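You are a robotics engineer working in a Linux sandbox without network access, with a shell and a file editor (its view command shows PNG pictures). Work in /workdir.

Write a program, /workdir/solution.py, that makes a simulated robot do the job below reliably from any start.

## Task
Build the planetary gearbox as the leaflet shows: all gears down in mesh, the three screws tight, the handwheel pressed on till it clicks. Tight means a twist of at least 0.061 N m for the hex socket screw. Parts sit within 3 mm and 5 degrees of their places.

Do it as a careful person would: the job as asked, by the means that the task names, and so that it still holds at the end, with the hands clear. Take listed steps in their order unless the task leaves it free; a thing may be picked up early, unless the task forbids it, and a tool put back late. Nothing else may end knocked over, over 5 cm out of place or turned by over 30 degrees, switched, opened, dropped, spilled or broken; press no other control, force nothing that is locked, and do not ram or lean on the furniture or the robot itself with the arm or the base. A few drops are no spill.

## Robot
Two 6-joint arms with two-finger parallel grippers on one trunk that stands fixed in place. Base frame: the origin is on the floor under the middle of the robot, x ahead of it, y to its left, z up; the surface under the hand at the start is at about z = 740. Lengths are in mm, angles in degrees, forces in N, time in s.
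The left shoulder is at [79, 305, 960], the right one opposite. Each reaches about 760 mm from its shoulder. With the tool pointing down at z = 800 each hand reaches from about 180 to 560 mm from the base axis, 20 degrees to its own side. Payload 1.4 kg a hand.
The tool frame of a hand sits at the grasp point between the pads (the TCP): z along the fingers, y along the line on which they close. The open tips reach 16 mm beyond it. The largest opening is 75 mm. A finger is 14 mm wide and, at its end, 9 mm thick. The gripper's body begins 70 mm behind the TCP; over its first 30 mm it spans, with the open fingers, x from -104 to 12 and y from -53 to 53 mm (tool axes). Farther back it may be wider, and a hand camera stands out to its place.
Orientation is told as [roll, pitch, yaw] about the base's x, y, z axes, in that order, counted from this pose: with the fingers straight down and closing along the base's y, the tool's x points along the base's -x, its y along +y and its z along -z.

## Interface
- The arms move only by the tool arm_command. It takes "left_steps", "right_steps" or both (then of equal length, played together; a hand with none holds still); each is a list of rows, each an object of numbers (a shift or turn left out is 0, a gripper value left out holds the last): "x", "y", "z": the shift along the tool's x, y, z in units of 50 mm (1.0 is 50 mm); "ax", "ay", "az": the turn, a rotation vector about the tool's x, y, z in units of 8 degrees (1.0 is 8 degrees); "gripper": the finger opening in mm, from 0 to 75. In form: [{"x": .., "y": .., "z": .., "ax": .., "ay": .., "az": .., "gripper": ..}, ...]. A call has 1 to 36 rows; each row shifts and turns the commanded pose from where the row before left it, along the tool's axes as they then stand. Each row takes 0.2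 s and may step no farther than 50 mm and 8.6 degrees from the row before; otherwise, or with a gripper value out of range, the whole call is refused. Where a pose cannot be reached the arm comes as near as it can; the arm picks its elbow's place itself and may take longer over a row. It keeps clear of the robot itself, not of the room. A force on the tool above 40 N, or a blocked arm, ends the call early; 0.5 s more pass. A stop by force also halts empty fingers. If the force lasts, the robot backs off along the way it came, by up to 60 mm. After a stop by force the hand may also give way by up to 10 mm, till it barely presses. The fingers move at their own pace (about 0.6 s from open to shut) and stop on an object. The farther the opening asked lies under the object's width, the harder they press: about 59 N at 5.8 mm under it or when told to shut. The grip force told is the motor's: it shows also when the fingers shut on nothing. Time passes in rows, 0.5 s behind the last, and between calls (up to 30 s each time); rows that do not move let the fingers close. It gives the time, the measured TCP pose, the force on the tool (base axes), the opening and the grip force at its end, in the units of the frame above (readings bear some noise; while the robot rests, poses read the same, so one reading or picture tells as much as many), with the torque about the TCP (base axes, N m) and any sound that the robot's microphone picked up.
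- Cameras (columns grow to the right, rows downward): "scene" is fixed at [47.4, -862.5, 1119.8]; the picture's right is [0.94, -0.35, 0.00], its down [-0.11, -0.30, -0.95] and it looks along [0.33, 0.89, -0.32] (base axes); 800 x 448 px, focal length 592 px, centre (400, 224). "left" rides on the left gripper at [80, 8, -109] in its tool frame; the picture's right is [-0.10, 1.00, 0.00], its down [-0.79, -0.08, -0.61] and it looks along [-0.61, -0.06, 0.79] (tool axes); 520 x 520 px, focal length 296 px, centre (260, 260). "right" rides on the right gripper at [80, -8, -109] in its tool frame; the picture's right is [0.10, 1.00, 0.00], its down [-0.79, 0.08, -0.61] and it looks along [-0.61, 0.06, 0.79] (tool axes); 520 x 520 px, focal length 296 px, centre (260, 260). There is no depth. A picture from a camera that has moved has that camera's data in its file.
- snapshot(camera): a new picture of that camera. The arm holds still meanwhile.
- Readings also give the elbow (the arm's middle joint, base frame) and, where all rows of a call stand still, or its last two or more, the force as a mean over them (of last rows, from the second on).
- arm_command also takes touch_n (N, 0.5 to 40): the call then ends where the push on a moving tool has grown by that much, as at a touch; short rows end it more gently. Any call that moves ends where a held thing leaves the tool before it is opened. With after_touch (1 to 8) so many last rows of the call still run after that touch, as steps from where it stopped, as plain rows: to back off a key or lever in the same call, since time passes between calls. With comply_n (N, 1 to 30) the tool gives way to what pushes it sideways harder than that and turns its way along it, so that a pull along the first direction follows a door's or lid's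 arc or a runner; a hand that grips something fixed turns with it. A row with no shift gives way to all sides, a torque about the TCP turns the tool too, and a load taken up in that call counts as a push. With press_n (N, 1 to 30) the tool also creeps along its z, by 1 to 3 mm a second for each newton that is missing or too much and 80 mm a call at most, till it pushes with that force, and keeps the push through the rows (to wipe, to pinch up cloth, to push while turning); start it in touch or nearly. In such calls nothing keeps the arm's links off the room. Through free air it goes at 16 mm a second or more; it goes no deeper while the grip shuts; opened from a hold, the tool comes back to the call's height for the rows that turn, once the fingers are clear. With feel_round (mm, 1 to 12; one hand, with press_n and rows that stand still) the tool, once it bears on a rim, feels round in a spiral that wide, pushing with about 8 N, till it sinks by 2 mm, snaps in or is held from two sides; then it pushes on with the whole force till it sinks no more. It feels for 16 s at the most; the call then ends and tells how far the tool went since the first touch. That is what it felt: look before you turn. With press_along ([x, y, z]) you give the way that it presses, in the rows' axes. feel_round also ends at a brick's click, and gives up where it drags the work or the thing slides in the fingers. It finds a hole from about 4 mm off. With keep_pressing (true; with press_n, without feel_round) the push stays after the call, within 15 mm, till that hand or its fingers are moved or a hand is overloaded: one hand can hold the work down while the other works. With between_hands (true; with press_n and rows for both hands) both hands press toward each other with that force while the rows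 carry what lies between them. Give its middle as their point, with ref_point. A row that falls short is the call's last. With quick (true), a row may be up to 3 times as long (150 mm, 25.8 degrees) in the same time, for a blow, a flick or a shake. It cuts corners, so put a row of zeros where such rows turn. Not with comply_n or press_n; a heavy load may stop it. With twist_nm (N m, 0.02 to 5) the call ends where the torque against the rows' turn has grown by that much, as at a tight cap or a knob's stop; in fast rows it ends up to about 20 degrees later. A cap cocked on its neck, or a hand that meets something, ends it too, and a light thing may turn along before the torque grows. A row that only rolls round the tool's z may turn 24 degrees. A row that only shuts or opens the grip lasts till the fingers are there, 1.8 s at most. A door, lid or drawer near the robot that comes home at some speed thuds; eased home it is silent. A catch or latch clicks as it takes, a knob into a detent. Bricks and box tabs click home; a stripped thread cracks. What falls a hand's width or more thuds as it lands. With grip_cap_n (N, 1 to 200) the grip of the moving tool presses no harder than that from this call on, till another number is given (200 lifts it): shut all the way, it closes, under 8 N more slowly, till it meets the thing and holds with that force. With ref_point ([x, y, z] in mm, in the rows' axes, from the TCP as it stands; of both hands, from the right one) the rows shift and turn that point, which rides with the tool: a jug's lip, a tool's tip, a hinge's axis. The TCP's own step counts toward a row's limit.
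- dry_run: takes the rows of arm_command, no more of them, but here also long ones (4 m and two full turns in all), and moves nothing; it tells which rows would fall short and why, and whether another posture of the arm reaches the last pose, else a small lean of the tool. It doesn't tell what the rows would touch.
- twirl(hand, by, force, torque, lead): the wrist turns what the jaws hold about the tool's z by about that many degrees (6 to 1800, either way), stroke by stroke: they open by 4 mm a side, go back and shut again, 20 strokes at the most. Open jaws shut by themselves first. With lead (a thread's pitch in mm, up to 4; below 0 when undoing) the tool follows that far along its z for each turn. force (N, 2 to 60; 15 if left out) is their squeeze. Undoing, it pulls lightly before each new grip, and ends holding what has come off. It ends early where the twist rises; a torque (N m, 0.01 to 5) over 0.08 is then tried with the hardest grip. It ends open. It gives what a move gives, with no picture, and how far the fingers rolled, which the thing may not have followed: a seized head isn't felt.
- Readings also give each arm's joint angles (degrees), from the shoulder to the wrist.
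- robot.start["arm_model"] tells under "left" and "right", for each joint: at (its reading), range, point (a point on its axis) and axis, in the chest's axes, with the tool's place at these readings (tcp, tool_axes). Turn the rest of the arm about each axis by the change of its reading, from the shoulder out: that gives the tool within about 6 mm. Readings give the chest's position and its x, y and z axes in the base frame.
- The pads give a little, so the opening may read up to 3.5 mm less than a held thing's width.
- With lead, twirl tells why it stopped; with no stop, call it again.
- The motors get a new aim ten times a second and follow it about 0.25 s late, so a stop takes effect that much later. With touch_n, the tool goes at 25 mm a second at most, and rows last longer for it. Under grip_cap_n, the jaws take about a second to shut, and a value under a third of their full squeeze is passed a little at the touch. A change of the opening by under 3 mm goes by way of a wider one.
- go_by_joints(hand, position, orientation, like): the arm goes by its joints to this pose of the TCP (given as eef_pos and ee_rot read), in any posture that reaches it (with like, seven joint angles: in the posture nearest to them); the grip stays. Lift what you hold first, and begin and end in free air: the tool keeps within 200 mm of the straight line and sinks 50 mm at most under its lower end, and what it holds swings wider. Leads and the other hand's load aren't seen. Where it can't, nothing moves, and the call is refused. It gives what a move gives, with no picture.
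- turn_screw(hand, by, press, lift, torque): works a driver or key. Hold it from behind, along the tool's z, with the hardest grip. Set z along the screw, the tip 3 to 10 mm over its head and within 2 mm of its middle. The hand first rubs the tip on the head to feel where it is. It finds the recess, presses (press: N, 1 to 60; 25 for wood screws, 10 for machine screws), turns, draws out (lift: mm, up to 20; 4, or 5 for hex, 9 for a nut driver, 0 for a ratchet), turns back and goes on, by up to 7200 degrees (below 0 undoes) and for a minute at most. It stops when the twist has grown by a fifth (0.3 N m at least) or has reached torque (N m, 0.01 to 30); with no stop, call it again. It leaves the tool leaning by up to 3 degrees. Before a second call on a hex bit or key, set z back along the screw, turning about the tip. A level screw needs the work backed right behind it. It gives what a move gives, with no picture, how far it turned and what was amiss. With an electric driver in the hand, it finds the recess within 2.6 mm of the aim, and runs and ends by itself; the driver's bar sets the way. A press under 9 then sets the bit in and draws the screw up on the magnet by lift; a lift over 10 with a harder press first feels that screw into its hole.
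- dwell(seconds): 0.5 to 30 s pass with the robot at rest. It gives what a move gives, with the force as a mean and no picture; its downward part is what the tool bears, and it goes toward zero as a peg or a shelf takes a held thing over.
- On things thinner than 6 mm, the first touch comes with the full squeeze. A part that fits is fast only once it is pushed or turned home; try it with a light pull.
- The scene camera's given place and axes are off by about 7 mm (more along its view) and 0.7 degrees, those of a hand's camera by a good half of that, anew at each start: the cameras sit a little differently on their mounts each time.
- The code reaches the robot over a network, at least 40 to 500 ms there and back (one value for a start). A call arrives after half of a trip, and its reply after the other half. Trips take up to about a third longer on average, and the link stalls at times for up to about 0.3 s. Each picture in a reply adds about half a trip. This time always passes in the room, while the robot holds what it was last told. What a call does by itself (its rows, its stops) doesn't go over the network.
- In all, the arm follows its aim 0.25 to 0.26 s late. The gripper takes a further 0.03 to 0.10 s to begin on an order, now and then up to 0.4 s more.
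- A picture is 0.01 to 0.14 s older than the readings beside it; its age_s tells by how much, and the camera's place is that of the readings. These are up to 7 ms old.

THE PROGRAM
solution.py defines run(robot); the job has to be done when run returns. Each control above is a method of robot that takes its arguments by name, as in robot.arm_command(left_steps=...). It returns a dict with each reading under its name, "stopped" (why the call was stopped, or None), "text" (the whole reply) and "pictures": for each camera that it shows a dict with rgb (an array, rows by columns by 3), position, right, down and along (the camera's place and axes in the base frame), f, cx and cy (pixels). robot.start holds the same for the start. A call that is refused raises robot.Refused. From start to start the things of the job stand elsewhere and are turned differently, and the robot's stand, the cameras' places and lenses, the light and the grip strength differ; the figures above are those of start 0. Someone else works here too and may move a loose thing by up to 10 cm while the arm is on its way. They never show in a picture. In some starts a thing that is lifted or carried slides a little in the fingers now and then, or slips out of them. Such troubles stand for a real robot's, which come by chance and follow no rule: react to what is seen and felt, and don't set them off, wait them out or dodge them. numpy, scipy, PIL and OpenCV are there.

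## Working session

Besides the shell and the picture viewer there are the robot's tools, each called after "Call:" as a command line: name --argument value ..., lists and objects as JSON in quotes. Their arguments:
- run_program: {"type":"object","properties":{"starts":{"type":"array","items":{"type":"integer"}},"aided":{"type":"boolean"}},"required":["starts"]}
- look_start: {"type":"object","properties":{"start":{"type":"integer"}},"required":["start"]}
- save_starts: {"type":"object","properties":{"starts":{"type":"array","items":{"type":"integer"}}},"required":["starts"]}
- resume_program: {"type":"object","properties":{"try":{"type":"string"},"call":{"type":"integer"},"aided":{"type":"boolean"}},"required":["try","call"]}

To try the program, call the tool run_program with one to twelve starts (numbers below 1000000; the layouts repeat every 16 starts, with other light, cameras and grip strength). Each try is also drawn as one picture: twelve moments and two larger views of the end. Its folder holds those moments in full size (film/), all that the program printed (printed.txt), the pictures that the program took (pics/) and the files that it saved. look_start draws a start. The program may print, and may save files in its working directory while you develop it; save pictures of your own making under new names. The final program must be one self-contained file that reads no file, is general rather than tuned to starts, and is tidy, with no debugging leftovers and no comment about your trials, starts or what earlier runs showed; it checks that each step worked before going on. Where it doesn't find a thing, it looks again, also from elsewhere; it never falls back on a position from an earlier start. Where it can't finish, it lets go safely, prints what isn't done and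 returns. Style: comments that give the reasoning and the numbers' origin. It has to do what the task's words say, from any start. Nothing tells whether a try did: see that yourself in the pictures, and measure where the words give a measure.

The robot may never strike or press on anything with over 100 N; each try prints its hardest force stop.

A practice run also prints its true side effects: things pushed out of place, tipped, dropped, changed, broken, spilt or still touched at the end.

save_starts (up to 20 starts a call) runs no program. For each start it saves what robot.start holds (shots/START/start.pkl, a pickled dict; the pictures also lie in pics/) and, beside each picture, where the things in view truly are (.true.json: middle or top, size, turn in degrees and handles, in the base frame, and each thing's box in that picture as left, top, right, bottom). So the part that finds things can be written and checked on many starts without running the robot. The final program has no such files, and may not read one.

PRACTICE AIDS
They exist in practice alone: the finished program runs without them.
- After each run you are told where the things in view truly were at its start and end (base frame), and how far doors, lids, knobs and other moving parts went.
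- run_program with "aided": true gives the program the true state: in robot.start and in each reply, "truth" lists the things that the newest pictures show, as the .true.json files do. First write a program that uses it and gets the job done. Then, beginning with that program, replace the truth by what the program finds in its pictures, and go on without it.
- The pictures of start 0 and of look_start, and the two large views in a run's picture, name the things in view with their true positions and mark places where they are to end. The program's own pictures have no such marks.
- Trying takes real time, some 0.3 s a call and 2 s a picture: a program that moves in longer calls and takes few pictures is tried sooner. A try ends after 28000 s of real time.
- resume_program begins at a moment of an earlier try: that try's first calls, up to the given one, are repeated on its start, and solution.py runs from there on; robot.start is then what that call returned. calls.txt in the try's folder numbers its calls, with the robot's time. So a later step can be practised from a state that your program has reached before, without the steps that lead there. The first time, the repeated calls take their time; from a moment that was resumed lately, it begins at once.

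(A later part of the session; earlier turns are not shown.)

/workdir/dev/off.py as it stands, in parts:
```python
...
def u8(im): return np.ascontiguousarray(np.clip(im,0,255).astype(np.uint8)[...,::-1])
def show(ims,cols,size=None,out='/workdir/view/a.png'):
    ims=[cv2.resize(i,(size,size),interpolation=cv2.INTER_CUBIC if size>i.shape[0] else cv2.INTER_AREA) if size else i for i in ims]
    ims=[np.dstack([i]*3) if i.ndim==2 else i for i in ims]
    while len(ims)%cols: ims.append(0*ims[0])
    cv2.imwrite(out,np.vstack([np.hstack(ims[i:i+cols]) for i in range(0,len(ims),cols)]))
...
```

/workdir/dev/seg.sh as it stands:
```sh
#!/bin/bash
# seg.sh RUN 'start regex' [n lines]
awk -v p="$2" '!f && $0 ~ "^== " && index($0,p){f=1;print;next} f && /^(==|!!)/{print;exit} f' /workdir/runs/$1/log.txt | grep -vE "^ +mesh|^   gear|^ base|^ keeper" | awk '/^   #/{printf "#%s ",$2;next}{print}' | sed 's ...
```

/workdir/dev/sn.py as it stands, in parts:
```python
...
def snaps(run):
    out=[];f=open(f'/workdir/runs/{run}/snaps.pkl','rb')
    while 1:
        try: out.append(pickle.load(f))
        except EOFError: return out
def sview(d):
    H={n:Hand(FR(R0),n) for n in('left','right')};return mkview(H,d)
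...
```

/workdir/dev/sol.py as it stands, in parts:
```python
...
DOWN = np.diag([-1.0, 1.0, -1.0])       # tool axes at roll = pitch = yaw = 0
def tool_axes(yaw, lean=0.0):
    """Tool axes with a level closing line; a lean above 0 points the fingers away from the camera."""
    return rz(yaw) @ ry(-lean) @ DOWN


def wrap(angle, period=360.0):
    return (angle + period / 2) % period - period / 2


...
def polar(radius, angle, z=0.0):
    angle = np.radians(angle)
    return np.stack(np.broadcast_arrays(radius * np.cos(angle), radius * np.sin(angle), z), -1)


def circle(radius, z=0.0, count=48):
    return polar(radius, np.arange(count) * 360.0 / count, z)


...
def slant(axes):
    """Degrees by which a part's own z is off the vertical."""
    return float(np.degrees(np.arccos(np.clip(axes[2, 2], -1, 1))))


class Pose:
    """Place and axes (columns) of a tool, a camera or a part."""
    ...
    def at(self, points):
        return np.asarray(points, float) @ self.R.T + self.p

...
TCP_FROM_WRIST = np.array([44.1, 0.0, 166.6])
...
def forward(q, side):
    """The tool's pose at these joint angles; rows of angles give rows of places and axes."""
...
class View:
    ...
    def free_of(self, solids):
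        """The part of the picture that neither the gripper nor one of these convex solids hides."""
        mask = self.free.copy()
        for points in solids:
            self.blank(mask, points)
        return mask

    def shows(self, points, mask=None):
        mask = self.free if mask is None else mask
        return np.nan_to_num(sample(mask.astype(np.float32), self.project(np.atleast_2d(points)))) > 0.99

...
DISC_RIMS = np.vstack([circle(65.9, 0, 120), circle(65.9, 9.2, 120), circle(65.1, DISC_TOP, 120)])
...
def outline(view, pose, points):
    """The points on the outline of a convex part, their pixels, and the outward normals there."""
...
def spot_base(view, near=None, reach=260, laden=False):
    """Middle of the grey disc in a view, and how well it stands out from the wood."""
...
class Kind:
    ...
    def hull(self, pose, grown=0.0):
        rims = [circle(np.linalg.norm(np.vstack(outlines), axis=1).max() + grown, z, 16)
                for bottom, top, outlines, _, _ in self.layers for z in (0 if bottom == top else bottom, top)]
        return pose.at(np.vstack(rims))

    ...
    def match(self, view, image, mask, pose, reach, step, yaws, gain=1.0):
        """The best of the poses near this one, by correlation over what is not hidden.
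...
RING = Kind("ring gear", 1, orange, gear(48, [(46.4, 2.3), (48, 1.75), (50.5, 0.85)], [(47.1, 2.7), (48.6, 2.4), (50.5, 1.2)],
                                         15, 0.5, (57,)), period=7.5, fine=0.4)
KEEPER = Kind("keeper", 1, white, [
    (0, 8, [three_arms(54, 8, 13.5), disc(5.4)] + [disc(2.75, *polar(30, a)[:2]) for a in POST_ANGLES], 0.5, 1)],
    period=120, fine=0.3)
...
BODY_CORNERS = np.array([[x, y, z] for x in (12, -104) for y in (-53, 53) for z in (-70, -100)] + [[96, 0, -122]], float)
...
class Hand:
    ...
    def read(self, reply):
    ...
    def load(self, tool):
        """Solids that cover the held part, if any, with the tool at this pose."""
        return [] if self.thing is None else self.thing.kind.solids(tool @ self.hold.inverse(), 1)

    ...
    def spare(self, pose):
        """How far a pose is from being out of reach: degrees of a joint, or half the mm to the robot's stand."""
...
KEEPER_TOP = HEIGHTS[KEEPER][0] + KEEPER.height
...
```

```bash
cd /workdir/dev; cat > t60.py <<'E'
import re,sys,numpy as np,glob
def vec(s): return [float(x) for x in s.split()]
for k in sys.argv[1].split(','):
  print(k)
  for f in sorted(sum([glob.glob(f'/workdir/runs/{r}*/log.txt') for r in sys.argv[2:]],[])):
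    txt=open(f).read();o=[]
    for seg in txt.split('\n== ')[1:]:
        h=seg.split('\n')[0]
        if not h.startswith(k) or 'direct' not in h: continue
        w=h.split(']')[1].split();T=[]
        for t in seg.split(' @ in ')[1:]:
            a=vec(re.match(r'\[(.*?)\]',t)[1]);H=re.findall(r'@ (?:on|rocked) \[(.*?)\]',t)
            T.append(f"({a[0]:+.1f},{a[1]:+.1f}){vec(H[-1])[2]:.0f}" if H else '?')
        o.append(w[1][0]+w[2]+':'+' '.join(T))
    print(' ',f.split('/')[-2][9:],' | '.join(o))
E
python3 t60.py bearing,screw,handwheel,keeper 025 027
```

```text
bearing
  103 r0:(-0.3,-0.5)10 | r0:(-0.2,-0.3)10 | r-7:(+1.1,+0.5)28 (+0.1,-0.5)27 (-1.2,-0.7)27 (+0.8,+0.3)27 (+0.2,-1.1)10
  105 r0:(+0.8,+0.5)27 (-0.1,-0.6)11
  98 r0:(-0.6,-0.1)9 | r0:(-0.0,+0.9)27 (+0.3,-0.6)11 | r-7:(-0.4,-0.5)10
  99 r0:(+0.7,-0.7)27 (+0.9,-0.3)27 (-0.9,+0.2)28 (-0.5,-0.0)10 | r0:(+0.9,-1.4)27 (-2.2,+0.8)27 (+0.0,-1.7)27 (+0.3,+0.1)11 | r-7:(+0.3,+0.3)27 (-1.4,-0.6)27 (-0.5,+1.1)27 (+0.7,-0.1)10
  114 r0: | r0:(-0.9,+0.4)10 | r0:(-0.4,+0.1)9 | r-14:(+0.3,+0.6)26 (+0.9,+0.7)28 (-1.3,-0.7)11
  118 r0:(+0.1,+0.6)12 | r0:(-0.2,-0.5)11 | r-7:(-0.7,-0.2)11
  121 r0:(+1.0,+0.0)28 (-1.2,-0.4)12 | r0:(+0.7,+0.4)27 (+0.8,+0.4)29 (-1.5,-0.0)28 (+1.4,+0.3)27 (+0.6,+1.1)27 (+0.2,-0.7)10 | r0:(+1.4,+1.2)27 (+0.1,-1.4)29 (-0.5,-0.2)10
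  122 r0:(-0.4,+0.1)10 | r0:(-0.9,-0.6)11 | r0:(+0.8,-0.4)28 (+0.6,+0.2)30 (-1.0,-0.2)28 (+0.4,-0.7)10
screw
  103 l0:(+1.4,+0.6)33 (-0.3,-0.2)29 | r-7:(+1.3,+0.2)27 | l0:(-0.7,-0.8)27
  105 
  98 r0:(+0.8,+0.1)28 | r0:(+1.3,-0.8)28
  99 l0:(+0.9,-0.4)33 (+0.2,+0.2)28 | l0:(-0.8,-0.2)28 | l0:(+0.5,+0.1)28
  114 r0:(-0.7,+0.1)26 | r0:(-0.3,+0.4)27 | r0:(+1.3,+0.5)32 (-0.3,-0.4)27
  118 r0:(+0.8,+0.3)35 (-1.1,-0.3)35 (-1.4,+0.0)34 (+0.9,+0.3)34 (+0.7,-0.2)29 | r0:(+0.8,-0.2)29
  121 r0:(-1.7,-0.0)28 | r-7:(-0.6,-0.6)28 | r0:(+0.7,+0.9)34 (+0.6,+0.1)35 (+1.2,-1.7)28
  122 r0:(+0.6,-0.3)28 | r0:(+0.8,+0.7)28 | r0:(+0.3,-0.8)27
handwheel
  103 l0:(+1.8,-1.2)48 (-1.2,+0.3)48 (+0.6,+0.5)48 (+1.1,+1.3)48 (+0.3,+0.4)48 (-1.4,+0.2)39
  105 
  98 
  99 l0:(-0.5,-0.1)38
  114 r0:(+1.4,+0.3)38
  118 
  121 r0:(+0.8,-0.3)39
  122 r0:(+0.6,+0.0)39
keeper
  103 l0:(+0.1,-0.3)28
  105 
  98 r0:(+0.4,-0.0)25
  99 l0:(-0.2,-1.0)38 (-0.5,+0.1)26
  114 r0:(-0.3,+0.6)37 (+0.0,-0.4)26
  118 r0:(-0.4,-1.0)28
  121 r-7:(-1.7,+0.0)47 (-3.0,-0.8)37 (+0.3,-0.1)26
  122 r0:(+0.5,+0.0)38 (+0.3,+0.0)40 (+0.5,-0.9)27
```

```bash
cd /workdir/dev; for r in 114 118 121 122; do grep -E "^  cut|jump refused" ../runs/027_start$r/log.txt | sed -E 's/[0-9]+(\.[0-9]+)?/N/g' | sort | uniq -c | cut -c1-250; done; grep -nE "^(==|  cut|jump ref)" ../runs/027_start118/log.txt | cut -c1-210 | awk '/==/{print;n=0;next} n++<2' | head -40; ls t4*.py t3*.py | tr '\n' ' '
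```

```text
      1   cut None left hand out of reach, approached as far as the arm can: row N (row N: joint N at its end (N is at the shoulder); short by N mm and N degrees)
     42   cut None left hand out of reach, approached as far as the arm can: row N (row N: the arm would meet the robot's body; short by N mm and N degrees)
41:== bearing [416.9 -199.5 752.0] direct right 0 0.04 0.00 0.04 0.04 t 96.90
65:== bearing [404.1 -241.7 752.0] direct right 0 0.00 0.00 0.00 0.00 t 160.20
89:== bearing [394.8 -293.8 752.0] direct right -7 1.63 0.77 2.40 0.84 t 193.30
110:== sun gear [530.1 -132.1 740.0] direct right 0 0.36 1.79 2.15 0.28 t 229.70
136:== planet [399.1 -99.3 740.0] direct right 0 0.00 0.01 0.01 0.00 t 274.40
167:== planet [372.6 234.0 740.0] direct left 0 0.00 0.15 1.08 0.00 t 311.80
193:  cut None left hand out of reach, approached as far as the arm can: row 7 (row 7: the arm would meet the robot's body; short by 4.0 mm and 1.0 degrees)
195:  cut None left hand out of reach, approached as far as the arm can: row 1 (row 1: the arm would meet the robot's body; short by 14.0 mm and 2.0 degrees)
330:== planet [402.5 137.0 740.0] direct left 0 0.00 0.10 0.92 0.00 t 494.10
481:== planet [399.9 139.3 740.0] direct left 0 0.00 0.09 0.92 0.00 t 723.00
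507:  cut None left hand out of reach, approached as far as the arm can: row 6 (row 6: the arm would meet the robot's body; short by 4.0 mm and 1.0 degrees)
509:  cut None left hand out of reach, approached as far as the arm can: row 1 (row 1: the arm would meet the robot's body; short by 14.0 mm and 2.0 degrees)
603:== planet [529.8 216.3 740.0] direct left 14 0.00 0.09 1.97 0.03 t 847.20
661:== ring gear [288.0 79.0 740.0] direct right 0 0.00 0.39 0.39 0.00 t 901.90
722:== keeper [471.5 9.3 740.0] direct right 0 0.50 0.56 1.06 0.36 t 980.30
746:== screw [386.3 9.7 740.0] direct right 0 0.00 0.36 0.36 0.00 t 1025.40
798:== lying screw [424.0 28.9 740.0] direct left 45 0.12 1.37 1.85 0.11 t 1090.70
827:== screw [536.8 -242.5 740.0] direct right 0 0.20 0.36 0.56 0.20 t 1171.40
854:== lying screw [423.8 28.6 740.0] relay left 0 0.11 1.49 5.48 0.11 t 1237.00
872:== lying screw [357.0 -60.8 740.0] direct right 45 0.25 1.49 1.73 0.02 t 1273.90
900:== lying screw [358.1 -58.7 740.0] direct right 45 0.21 1.48 1.69 0.03 t 1355.80
928:== lying screw [358.0 -58.7 740.0] direct right 45 0.25 1.48 1.73 0.02 t 1459.50
956:== lying screw [372.3 549.4 740.0] relay left 0 0.13 1.48 5.49 0.13 t 1564.80
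988:== lying screw [358.2 -58.9 740.0] direct right 45 0.25 1.48 1.73 0.02 t 1673.80
t3.py t30.py t31.py t32.py t33.py t34.py t35.py t36.py t37.py t38.py t39.py t4.py t40.py t41.py t42.py t43.py t44.py t45.py t46.py t47.py t48.py t49.py 
```

```bash
cd /workdir/dev; dev=1; ./seg.sh 027_start118 't 311.80' 26; cat > t61.py <<'E'
from sn import *
D=snaps('027_start118')
for i in (32,33,34,35,46,47,48,72,73):
    v=sview(D[i]);h=v.hand;T=forward(v.q,h.side)
    C=T.at(BODY_CORNERS);w=T.p-T.R@TCP_FROM_WRIST
    print(i,h.name,'q',v.q,'tcp',T.p,'yaw',round(wrap(T.yaw+180)),'wrist',w,'minx',C[:8,0].min().round(),'cam',C[-1],'spare',round(h.spare(v.tool),1))
E
python3 t61.py; ls ../runs/026_start40; head -c 1500 ../runs/026_start40/printed.txt; ls -t r*.py | head -5
```

```text
== planet [372.6 234.0 740.0] direct left 0 0.00 0.15 1.08 0.00 t 311.80
 refind planet [-1.1 -1.1 0] 0.61 0.96 1.00
#29  touch [-0.6 0.1 -2.7] [-0.4 0 0.3] [0.2 0.2 4.6]
 refind planet [0.3 -0.7 0] -0.29 0.93 1.00
#30  at grasp [0.9 -0.7 -1.5]
 shut 37.60 51.70 [1.2 1.2 1.2]
#31  held [-0.1 0.1 16.3] [-1.1 1.2 0] 0.28 0.91 0.93 37.60
#32  held [0 0.2 16.3] [0 0.1 0] -0.17 0.86 0.93 37.60
#33  held [0.5 0.4 16.3] [-0.5 0.2 0] 0.64 0.83 0.94 37.60
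 @ trial [1.2 -0.2 32.7 0.5 0.1 0.1] [0.4 0.7 0.3 -0.4 0 0]
 @ in [-0.9 -0.3 25.6 0.3 0.2 0] [0.6 -1.4 7.2] as [0 0 0] 0 0
  cut None left hand out of reach, approached as far as the arm can: row 7 (row 7: the arm would meet the robot's body; short
 @ on [-0.6 0.4 24.6 0.2 0.1 0] [0.2 -0.2 9.0]
  cut None left hand out of reach, approached as far as the arm can: row 1 (row 1: the arm would meet the robot's body; short
  cut None left hand out of reach, approached as far as the arm can: row 1 (row 1: the arm would meet the robot's body; short
 @ rocked [-0.6 0.5 24.5 0.2 0.1 0] [-0.2 0.1 9.4]
#34  held [0 0.2 16.3] [0.5 -0.2 0] -1.10 0.88 0.93 37.60
 @ down [-0.4 -0.3 25.9 -0.9 0.1 -0.1] [-0.2 0.1 9.4]
 @ in [-1.2 -0.3 26.4 0.3 0.3 -0.3] [-0.1 -0.5 6.5] as [0.2 0.2 0] 0 0
  cut None left hand out of reach, approached as far as the arm can: row 6 (row 6: the arm would meet the robot's body; short
 @ on [-1.5 0.3 25.8 0.1 0.2 -0.3] [0.8 -1.5 9.3]
  cut None left hand out of reach, approached as far as the arm can: row 1 (row 1: the arm would meet the robot's body; short
  cut None left hand out of reach, approached as far as the arm can: row 1 (row 1: the arm would meet the robot's body; short
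 @ rocked [-1.6 0.3 25.8 0.1 0.2 -0.3] [0.4 -0.4 10.7]
#35  held [-0.1 0.2 16.3] [0.1 0 0] 0.15 0.88 0.93 37.60
 @ down [-1.3 0.5 25.6 0.3 0.2 -0.2] [0.4 -0.4 10.7]
32 left q [ 63.07  50.59  65.21  61.6   89.06 103.18] tcp [ 241.99 -159.13  836.05] yaw 40 wrist [ 274.75 -122.79 1001.29] minx 198.0 cam [ 167.81 -215.04  960.43] spare 12.0
33 left q [ 63.    54.45  67.46  56.24  89.   103.17] tcp [ 242.69 -159.63  795.74] yaw 40 wrist [ 276.56 -125.09  961.15] minx 199.0 cam [ 169.43 -217.    920.  ] spare 12.7
34 left q [ 63.23  55.22  67.99  55.01  88.99 103.13] tcp [ 240.81 -160.22  787.44] yaw 40 wrist [ 274.94 -126.01  952.86] minx 198.0 cam [ 167.37 -217.39  911.69] spare 11.9
35 left q [ 63.34  54.91  68.63  54.67  88.83 104.3 ] tcp [ 239.51 -160.37  787.38] yaw 41 wrist [ 273.51 -125.31  952.65] minx 196.0 cam [ 167.5  -218.7   911.93] spare 11.0
46 left q [62.65 51.51 63.6  62.24 89.   98.76] tcp [ 244.77 -158.3   835.64] yaw 36 wrist [ 279.44 -124.16 1000.97] minx 203.0 cam [ 166.47 -208.79  959.82] spare 14.6
47 left q [62.82 54.23 66.64 57.08 89.   99.19] tcp [ 243.02 -158.05  800.91] yaw 36 wrist [ 278.41 -125.3   966.36] minx 202.0 cam [ 165.61 -210.06  925.02] spare 13.9
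48 left q [ 63.19  55.02  67.96  54.97  88.62 101.24] tcp [ 239.64 -160.32  789.49] yaw 38 wrist [ 275.28 -126.04  954.59] minx 198.0 cam [ 164.67 -214.15  914.32] spare 12.0
72 left q [62.83 55.17 55.68 53.14 92.29 15.6 ] tcp [ 289.52 -158.55  836.47] yaw -47 wrist [ 291.76 -151.57 1008.66] minx 227.0 cam [206.43 -63.84 927.17] spare 24.1
73 left q [62.98 58.34 57.14 49.13 92.22 14.11] tcp [ 289.95 -160.31  803.94] yaw -48 wrist [ 292.38 -155.64  976.19] minx 227.0 cam [209.53 -64.51 895.89] spare 18.8
calls.txt
dry.pkl
film
film.png
log.txt
pics
printed.txt
solution.py
r9.py
r7.py
r8.py
r6.py
r5.py
```

```bash
cd /workdir/dev; cat r9.py; cat t48.py | head -30; python3 -c "
import pickle;d=pickle.load(open('../runs/026_start40/dry.pkl','rb'));print(type(d),len(d));print(d[0] if isinstance(d,list) else list(d)[:3])"
```

```text
def run(robot):
    h, l = Hand(robot, "right"), Hand(robot, "left")
    l.go(Pose([270, 380, 950], tool_axes(0))); h.go(Pose([270, -380, 950], tool_axes(0)))
    out = []
    def row(a, b):
        return dict(zip(("x", "y", "z", "ax", "ay", "az"), map(float, [*a.R.T @ (b.p - a.p) / 50, *turn_vector(a.R.T @ b.R) / 8])))
    for y in (-240, -330, -370, -410, -450, -500):
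      for z, lean in ((757, 0), (757, -14), (792, 0)):
        for yaw in (-110, -90, -60, -30, 0, 30):
            P = [Pose([x, y, z], tool_axes(yaw, lean)) for x in range(290, 118, -5)]
            P = [p for p in P if leeway(inverse(p, 1)) > 3]
            if len(P) < 10: continue
            Q = [forward(h.aim, 1)] + P
            try: r = robot.dry_run(right_steps=[row(a, b) for a, b in zip(Q, Q[1:])])
            except robot.Refused as e: continue
            out.append((y, z, lean, yaw, [(p.p, p.R) for p in P], r["text"]))
    keep("dry", out)
import pickle,re,sys
from sol import *
S=[]
for r in('024_start80','024_start81'):
    S+=[(s,P,t) for s,P,t in pickle.load(open(f'/workdir/runs/{r}/dry.pkl','rb'))]
S+=[(1,P,t) for *_,P,t in pickle.load(open('/workdir/runs/026_start40/dry.pkl','rb'))]
C=np.array([[x,y*s,z] for x,y in((12,35),(0,53),(-104,53)) for s in(1,-1) for z in(-70,-100)]+[[96,0,-122]],float)
rows=[]
for s,P,t in S:
    m=re.search(r'fall short: row (\d+).*?\((row \d+: [^;]*)',t)
    if not m or 'body' not in m.group(2): continue
    k=int(m.group(1))-1
    if k==0: continue
    p=Pose(*P[k]);c=p.at(C)
    rows.append((c[:-1,0].min(),*c[-1],p.p[1]*s,p.p[2],wrap(p.yaw+180)*s,slant(p.R@DOWN)))
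rows=np.array(rows);print(len(rows),np.percentile(rows[:,0],[0,10,25,50,75,90,100]))
for r in sorted(rows[rows[:,0]>170].tolist(),key=lambda r:r[3]): print(np.round(r))
<class 'list'> 106
(-240, 757, 0, -90, [(array([ 290., -240.,  757.]), array([[-6.123234e-17,  1.000000e+00,  0.000000e+00],
       [ 1.000000e+00,  6.123234e-17,  0.000000e+00],
       [ 0.000000e+00,  0.000000e+00, -1.000000e+00]])), (array([ 285., -240.,  757.]), array([[-6.123234e-17,  1.000000e+00,  0.000000e+00],
       [ 1.000000e+00,  6.123234e-17,  0.000000e+00],
       [ 0.000000e+00,  0.000000e+00, -1.000000e+00]])), (array([ 280., -240.,  757.]), array([[-6.123234e-17,  1.000000e+00,  0.000000e+00],
       [ 1.000000e+00,  6.123234e-17,  0.000000e+00],
       [ 0.000000e+00,  0.000000e+00, -1.000000e+00]])), (array([ 275., -240.,  757.]), array([[-6.123234e-17,  1.000000e+00,  0.000000e+00],
       [ 1.000000e+00,  6.123234e-17,  0.000000e+00],
       [ 0.000000e+00,  0.000000e+00, -1.000000e+00]])), (array([ 270., -240.,  757.]), array([[-6.123234e-17,  1.000000e+00,  0.000000e+00],
       [ 1.000000e+00,  6.123234e-17,  0.000000e+00],
       [ 0.000000e+00,  0.000000e+00, -1.000000e+00]])), (array([ 265., -240.,  757.]), array([[-6.123234e-17,  1.000000e+00,  0.000000e+00],
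       [ 1.000000e+00,  6.123234e-17,  0.000000e+00],
       [ 0.000000e+00,  0.000000e+00, -1.000000e+00]])), (array([ 260., -240.,  757.]), array([[-6.123234e-17,  1.000000e+00,  0.000000e+00],
       [ 1.000000e+00,  6.123234e-17,  0.000000e+00],
       [ 0.000000e+00,  0.000000e+00, -1.000000e+00]])), (array([ 255., -240.,  757.]), array([[-6.123234e-17,  1.000000e+00,  0.000000e+00],
       [ 1.000000e+00,  6.123234e-17,  0.000000e+00],
       [ 0.000000e+00,  0.000000e+00, -1.000000e+00]])), (array([ 250., -240.,  757.]), array([[-6.123234e-17,  1.000000e+00,  0.000000e+00],
       [ 1.000000e+00,  6.123234e-17,  0.000000e+00],
       [ 0.000000e+00,  0.000000e+00, -1.000000e+00]])), (array([ 245., -240.,  757.]), array([[-6.123234e-17,  1.000000e+00,  0.000000e+00],
       [ 1.000000e+00,  6.123234e-17,  0.000000e+00],
       [ 0.000000e+00,  0.000000e+00, -1.000000e+00]])), (array([ 240., -240.,  757.]), array([[-6.123234e-17,  1.000000e+00,  0.000000e+00],
       [ 1.000000e+00,  6.123234e-17,  0.000000e+00],
       [ 0.000000e+00,  0.000000e+00, -1.000000e+00]])), (array([ 235., -240.,  757.]), array([[-6.123234e-17,  1.000000e+00,  0.000000e+00],
       [ 1.000000e+00,  6.123234e-17,  0.000000e+00],
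       [ 0.000000e+00,  0.000000e+00, -1.000000e+00]])), (array([ 230., -240.,  757.]), array([[-6.123234e-17,  1.000000e+00,  0.000000e+00],
       [ 1.000000e+00,  6.123234e-17,  0.000000e+00],
       [ 0.000000e+00,  0.000000e+00, -1.000000e+00]])), (array([ 225., -240.,  757.]), array([[-6.123234e-17,  1.000000e+00,  0.000000e+00],
       [ 1.000000e+00,  6.123234e-17,  0.000000e+00],
       [ 0.000000e+00,  0.000000e+00, -1.000000e+00]])), (array([ 220., -240.,  757.]), array([[-6.123234e-17,  1.000000e+00,  0.000000e+00],
       [ 1.000000e+00,  6.123234e-17,  0.000000e+00],
       [ 0.000000e+00,  0.000000e+00, -1.000000e+00]])), (array([ 215., -240.,  757.]), array([[-6.123234e-17,  1.000000e+00,  0.000000e+00],
       [ 1.000000e+00,  6.123234e-17,  0.000000e+00],
       [ 0.000000e+00,  0.000000e+00, -1.000000e+00]])), (array([ 210., -240.,  757.]), array([[-6.123234e-17,  1.000000e+00,  0.000000e+00],
       [ 1.000000e+00,  6.123234e-17,  0.000000e+00],
       [ 0.000000e+00,  0.000000e+00, -1.000000e+00]])), (array([ 205., -240.,  757.]), array([[-6.123234e-17,  1.000000e+00,  0.000000e+00],
       [ 1.000000e+00,  6.123234e-17,  0.000000e+00],
       [ 0.000000e+00,  0.000000e+00, -1.000000e+00]])), (array([ 200., -240.,  757.]), array([[-6.123234e-17,  1.000000e+00,  0.000000e+00],
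       [ 1.000000e+00,  6.123234e-17,  0.000000e+00],
       [ 0.000000e+00,  0.000000e+00, -1.000000e+00]])), (array([ 195., -240.,  757.]), array([[-6.123234e-17,  1.000000e+00,  0.000000e+00],
       [ 1.000000e+00,  6.123234e-17,  0.000000e+00],
       [ 0.000000e+00,  0.000000e+00, -1.000000e+00]])), (array([ 190., -240.,  757.]), array([[-6.123234e-17,  1.000000e+00,  0.000000e+00],
       [ 1.000000e+00,  6.123234e-17,  0.000000e+00],
       [ 0.000000e+00,  0.000000e+00, -1.000000e+00]])), (array([ 185., -240.,  757.]), array([[-6.123234e-17,  1.000000e+00,  0.000000e+00],
       [ 1.000000e+00,  6.123234e-17,  0.000000e+00],
       [ 0.000000e+00,  0.000000e+00, -1.000000e+00]])), (array([ 180., -240.,  757.]), array([[-6.123234e-17,  1.000000e+00,  0.000000e+00],
       [ 1.000000e+00,  6.123234e-17,  0.000000e+00],
       [ 0.000000e+00,  0.000000e+00, -1.000000e+00]])), (array([ 175., -240.,  757.]), array([[-6.123234e-17,  1.000000e+00,  0.000000e+00],
       [ 1.000000e+00,  6.123234e-17,  0.000000e+00],
       [ 0.000000e+00,  0.000000e+00, -1.000000e+00]])), (array([ 170., -240.,  757.]), array([[-6.123234e-17,  1.000000e+00,  0.000000e+00],
       [ 1.000000e+00,  6.123234e-17,  0.000000e+00],
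       [ 0.000000e+00,  0.000000e+00, -1.000000e+00]]))], "right hand would fall short: row 15, 16, 17, 18, 19, 20, 21, 22, 23, 24, 25 (row 15: the arm would meet the robot's body; short by 8.0 mm and 0.0 degrees; no clear posture reaches the last pose from here)")
```

```bash
cd /workdir/dev; cat > t62.py <<'E'
import pickle,re,sys
from sol import *
S=[]
for r in('024_start80','024_start81'):
    S+=[(s,P,t) for s,P,t in pickle.load(open(f'/workdir/runs/{r}/dry.pkl','rb'))]
S+=[(1,P,t) for *_,P,t in pickle.load(open('/workdir/runs/026_start40/dry.pkl','rb'))]
rows=[]
for s,P,t in S:
    m=re.search(r'fall short: row (\d+).*?\((row \d+: [^;]*)',t)
    if not m or 'body' not in m.group(2): continue
    k=int(m.group(1))-1
    if k==0: continue
    p=Pose(*P[k]);c=p.at(BODY_CORNERS)
    if c[:-1,0].min()>172: rows.append((c[:-1,0].min(),*c[-1]*[1,s,1],*p.at([80,-8*s,-109])[[0,2]],wrap(p.yaw+180)*s,slant(p.R@DOWN),*(p.p-p.R@TCP_FROM_WRIST)[[0,2]]))
rows=np.unique(np.round(np.array(rows)[:,[0,1,3,4,5,6,7,8,9]]),axis=0)
rows=rows[np.lexsort((rows[:,5],rows[:,4]))]
print('minx cornx cornz camx camz yaw lean wx wz');print('\n'.join(' | '.join(' '.join(f'{x:.0f}' for x in r) for r in rows[i:i+3]) for i in range(0,len(rows),3)))
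p=Pose([240.8,-160.2,772],tool_axes(40));print(p.at(BODY_CORNERS)[-1],p.at([80,8,-109]))
E
python3 t62.py
```

```text
minx cornx cornz camx camz yaw lean wx wz
219 172 813 186 809 -30 28 261 918 | 228 166 813 188 809 19 28 263 918 | 219 170 833 184 829 -29 28 261 938
241 164 833 185 829 8 28 266 938 | 229 165 833 186 829 18 28 263 938 | 176 176 845 179 836 -59 14 241 922
186 180 845 184 836 -55 14 251 922 | 226 168 845 182 836 -24 14 282 922 | 237 166 845 182 836 -15 14 287 922
205 166 845 186 836 36 14 267 922 | 182 161 845 180 836 47 14 247 922 | 195 176 859 181 848 -48 7 266 921
238 161 859 177 848 -9 7 293 921 | 188 179 853 185 849 -53 28 241 958 | 234 170 853 187 849 -18 28 268 958
240 165 853 184 849 -9 28 266 958 | 242 164 853 185 849 6 28 266 958 | 215 160 865 173 856 -26 14 272 942
238 158 865 178 856 7 14 282 942 | 208 157 865 177 856 28 14 267 942 | 175 170 872 173 859 -55 0 250 917
183 164 872 169 859 -47 0 260 917 | 199 162 872 170 859 -36 0 276 917 | 209 161 872 171 859 -29 0 284 917
219 153 872 166 859 -16 0 287 917 | 222 151 872 165 859 -12 0 288 917 | 223 151 872 165 859 -11 0 288 917
225 150 872 165 859 -9 0 289 917 | 236 154 872 170 859 3 0 294 917 | 187 156 872 174 859 40 0 264 917
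173 155 872 172 859 48 0 250 917 | 178 94 879 110 866 0 0 234 924 | 183 99 879 115 866 0 0 239 924
188 104 879 120 866 0 0 244 924 | 188 105 879 123 868 3 7 238 941 | 177 101 879 120 868 10 7 233 941
181 104 885 121 876 -9 14 227 962 | 177 106 892 124 879 12 0 243 937 | 180 99 912 115 899 3 0 239 957
173 101 912 118 899 11 0 238 957 | 178 94 914 110 901 0 0 234 959 | 183 122 972 133 955 -8 14 267 981
196 122 989 138 978 -12 7 253 1051
[ 167.26 -221.91  894.  ] [ 174.37 -205.49  881.  ]
```

```bash
cd /workdir/dev; ./seg.sh 027_start118 't 1090.70' 14;./seg.sh 027_start118 't 1237.00' 14; ./seg.sh 027_start118 't 1273.90' 12;  ./seg.sh 027_start118 't 1564.80' 14; python3 sn.py 027_start118 120 340 4 102-103 109-115
```

```text
== lying screw [424.0 28.9 740.0] direct left 45 0.12 1.37 1.85 0.11 t 1090.70
 refind lying screw [-0.1 3.6 0] -2.69 0.93 1.00
#101  touch [-0.8 0.8 -3.9] [0.1 0.1 0.2] [-0.6 2.3 5.4]
 refind lying screw [0 -1.3 0] -1.26 0.90 1.00
#102  at grasp [2.1 0.9 -0.5]
 at grasp [0.6 0.3 0.7]
 shut 0.00 39.90 [0.4 -0.5 -0.6]
!! trouble the lying screw is not in the fingers
== lying screw [423.8 28.6 740.0] relay left 0 0.11 1.49 5.48 0.11 t 1237.00
   judged lying screw [423.6 29.7 740.0] -84.00 0.93 0.73 1.84 0.90 1
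 refind lying screw [-0.2 1.1 0] -1.13 0.96 1.00
#109  touch [0.7 0 -2.4] [-0.3 -0.2 0.1] [0.5 0.3 2.9]
 refind lying screw [0 -2.5 0] -1.35 0.85 1.00
#110  at grasp [2.5 -0.8 -0.5]
 at grasp [-1.0 -0.5 1.5]
 shut 6.90 52.00 [-0.7 -0.2 -0.3]
#111  held [-1.9 -0.5 16.8] [-0.1 -0.6 0] -0.81 0.95 0.54 6.90
#112  held [-1.7 -0.3 16.8] [-0.2 0.1 0] -3.16 0.99 0.53 6.90
 put down [355.0 -60.0 740.0] [0.9 -0.9 -1.9] [0.2 -0.4 4.6]
   judged lying screw [357.0 -60.8 740.0] -30.00 0.94 0.72 2.28 0.84 1
 refind lying screw [1.2 0.1 0] 0.38 0.97 1.00
#113 == lying screw [357.0 -60.8 740.0] direct right 45 0.25 1.49 1.73 0.02 t 1273.90
== lying screw [357.0 -60.8 740.0] direct right 45 0.25 1.49 1.73 0.02 t 1273.90
 refind lying screw [6.3 -1.3 0] -0.20 0.96 1.00
#114  touch [1.2 -0.6 3.4] [-0.7 -0.5 0.4] [-2.5 -1.1 6.9]
 refind lying screw [-14.2 7.6 0] 1.27 0.81 1.00
#115  at grasp [-17.5 -0.6 -0.5]
 at grasp [0.7 -0.5 -0.1]
 shut 0.00 39.40 [0.6 0.4 -0.3]
!! trouble the lying screw is not in the fingers
== lying screw [372.3 549.4 740.0] relay left 0 0.13 1.48 5.49 0.13 t 1564.80
   judged lying screw [366.5 549.8 740.0] 90.00 0.74 0.55 0.55 0.61 1
 refind lying screw [-5.8 0.8 0] 0.23 0.75 1.00
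#120  touch [0.7 1.6 14.0] [-0.2 -0.6 0.1] [-1.0 0.3 17.8]
 refind lying screw [1.0 -0.1 0] -0.30 0.72 1.00
#121  touch [0.8 0.8 13.9] [0.2 -0.3 0.1] [-1.3 -0.5 9.3]
 refind lying screw [1.1 0.1 0] -1.50 0.71 1.00
#122  touch [0.3 1.0 14.1] [-0.3 -0.2 0.2] [-0.9 -0.7 3.5]
 refind lying screw [1.9 -0.1 0] -0.09 0.72 1.00
#123 !! trouble something lies beside the lying screw
```

View /workdir/view/a.png

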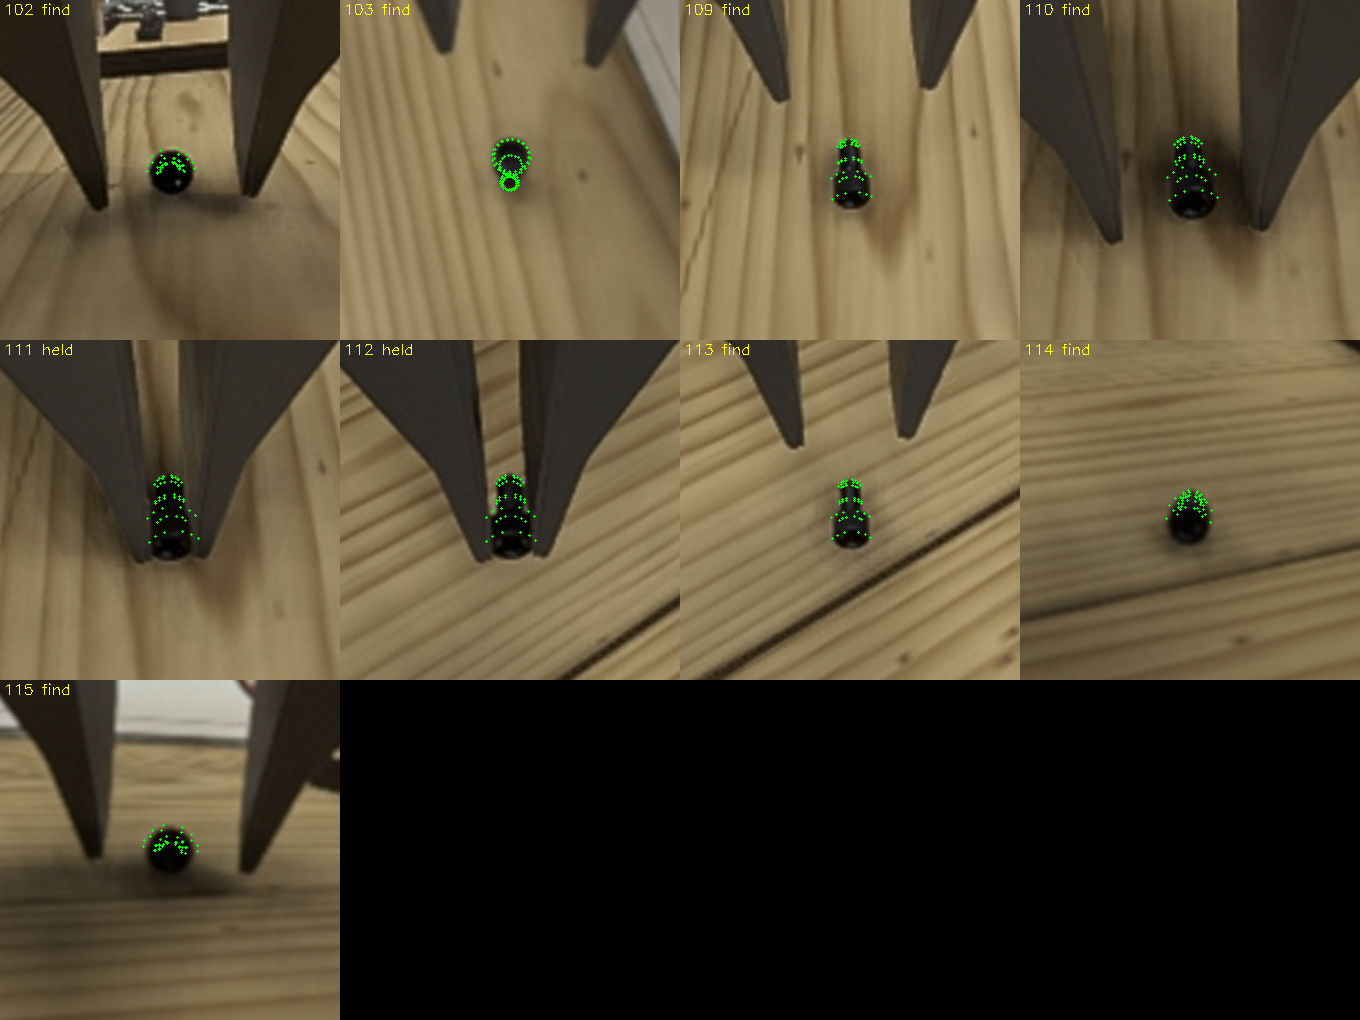

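```bash
cd /workdir/dev; grep -nE "^(==|!!)" ../runs/027_start121/log.txt | tail -9 | cut -c1-100; for n in $(grep -n "trouble the base" ../runs/027_start121/log.txt | cut -d: -f1); do sed -n "$((n-11)),${n}p" ../runs/027_start121/log.txt | cut -c1-110; done; ./seg.sh 027_start122 't 1553.90' 6; ./seg.sh 027_start122 't 1563.20' 10
```

```text
828:== tighten right 7 217 t 1581.60
902:== tighten right 7 217 t 1843.00
985:== tighten right 0 217 t 2125.40
998:!! trouble the base is not where it was
1010:== tighten right 0 217 t 2196.90
1015:!! trouble the base is not where it was
1029:== tighten right 0 217 t 2312.00
1113:== handwheel [681.7 -410.0 740.0] relay right 45 0.08 0.13 inf 3.32 t 2651.80
1128:== handwheel [403.8 -268.7 740.0] direct right 0 0.00 0.13 0.14 0.00 t 2695.10
 base [-0.0 0.2 -0.1] 0.00 [-0.0 0.0] 42 0
 keeper [0.2 -0.5 26.5] -0.57 0.70 0.96
  felt [0.7 -0.4 1.4] 10.51 24.14 [-0.3 -0.3 4.5] t 2137.10
   # 164 head
 base [0.2 -0.8 0.6] 0.00 [0.0 0.0] 44 0
 keeper [-0.2 -0.7 26.5] -0.17 0.64 0.77
  regrip [0.9 -1.3 1.4] 8.80 23.97 [0.3 0.0 1.3] t 2144.90
   # 165 head
 base None
 spot [-2.6 -1.7 0.5] 0.80
 base None
!! trouble the base is not where it was
   judged screw [530.7 330.7 740.0] 0.00 0.75 0.62 0.32 0.57 6
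   judged screw [483.9 461.5 740.0] 0.00 0.68 0.57 0.39 0.80 6
   judged screw [527.2 459.2 740.0] 0.00 0.69 0.55 0.52 0.82 6
   judged screw [505.3 471.2 740.0] 0.00 0.62 0.59 1.47 0.59 6
   judged screw [714.5 388.8 740.0] 0.00 0.67 0.62 3.84 0.07 4
stock handwheel [681.9 -410.0 740.0] 0.99 0.00
== tighten right 0 217 t 2196.90
   # 166 head
 base None
 spot [-5.1 -1.2 1.0] 0.80
 base None
!! trouble the base is not where it was
== screw [389.1 -315.2 740.0] relay right 42 3.29 0.36 inf 6.11 t 1553.90
   judged lying screw [388.4 -314.5 740.0] -174.00 0.62 0.60 3.51 0.79 1
 refind lying screw [0.1 0.7 0] -175.50 0.80 0.38
#122 == lying screw [389.2 -314.5 740.0] relay right 45 1.16 1.57 inf 4.40 t 1563.20
== lying screw [389.2 -314.5 740.0] relay right 45 1.16 1.57 inf 4.40 t 1563.20
 refind lying screw [-0.5 0 0] 4.50 0.75 0.34
#123  touch [-1.6 0.2 -2.7] [0 -0.4 -0.2] [-9.2 -1.8 16.2]
 refind lying screw [-0.9 -0.1 0] -0.64 0.63 0.34
#124  at grasp [0.7 -0.3 -0.5]
 shut 6.30 56.70 [0.1 0 -0.4]
#125  held [3.1 -0.2 20.6] [2.0 -0.2 0] 4.50 0.90 0.49 6.30
#126  held [-1.2 -0.2 25.1] [6.2 -0.1 -0.1] -2.86 0.92 0.51 6.70
!! trouble a place is out of reach
```

```bash
cd /workdir/dev; cat > t63.py <<'E'
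from sn import *
import sol
D=snaps('027_start121');ims=[]
for i in (164,165,166):
    v=sview(D[i]);im=u8(v.rgb);p=Pose(*D[i]['pose']);b=Pose(p.at(-polar(30,0,KEEPER_TOP-10)),p.R)
    pl,sc=spot_base(v,p.p,60,True);b=Pose(pl,p.R)
    m=v.free_of([RING.hull(b@Pose([0,0,10]),1.5),KEEPER.hull(b@Pose([0,0,26.5]),1.5)])
    pts,px,n=outline(v,b,DISC_RIMS)
    for q,g in zip(px,v.shows(b.at(pts),cv2.erode(m,np.ones((5,5),np.uint8)))): cv2.circle(im,tuple(np.rint(q).astype(int).tolist()),1,(0,255,0) if g else (0,0,255),-1)
    ims.append(im[::-1,::-1])
D=snaps('027_start122')
for i in (122,123,125): ims.append(u8(sview(D[i]).rgb)[::-1,::-1])
show(ims,3)
E
python3 t63.py
```

```text
(no output)
```

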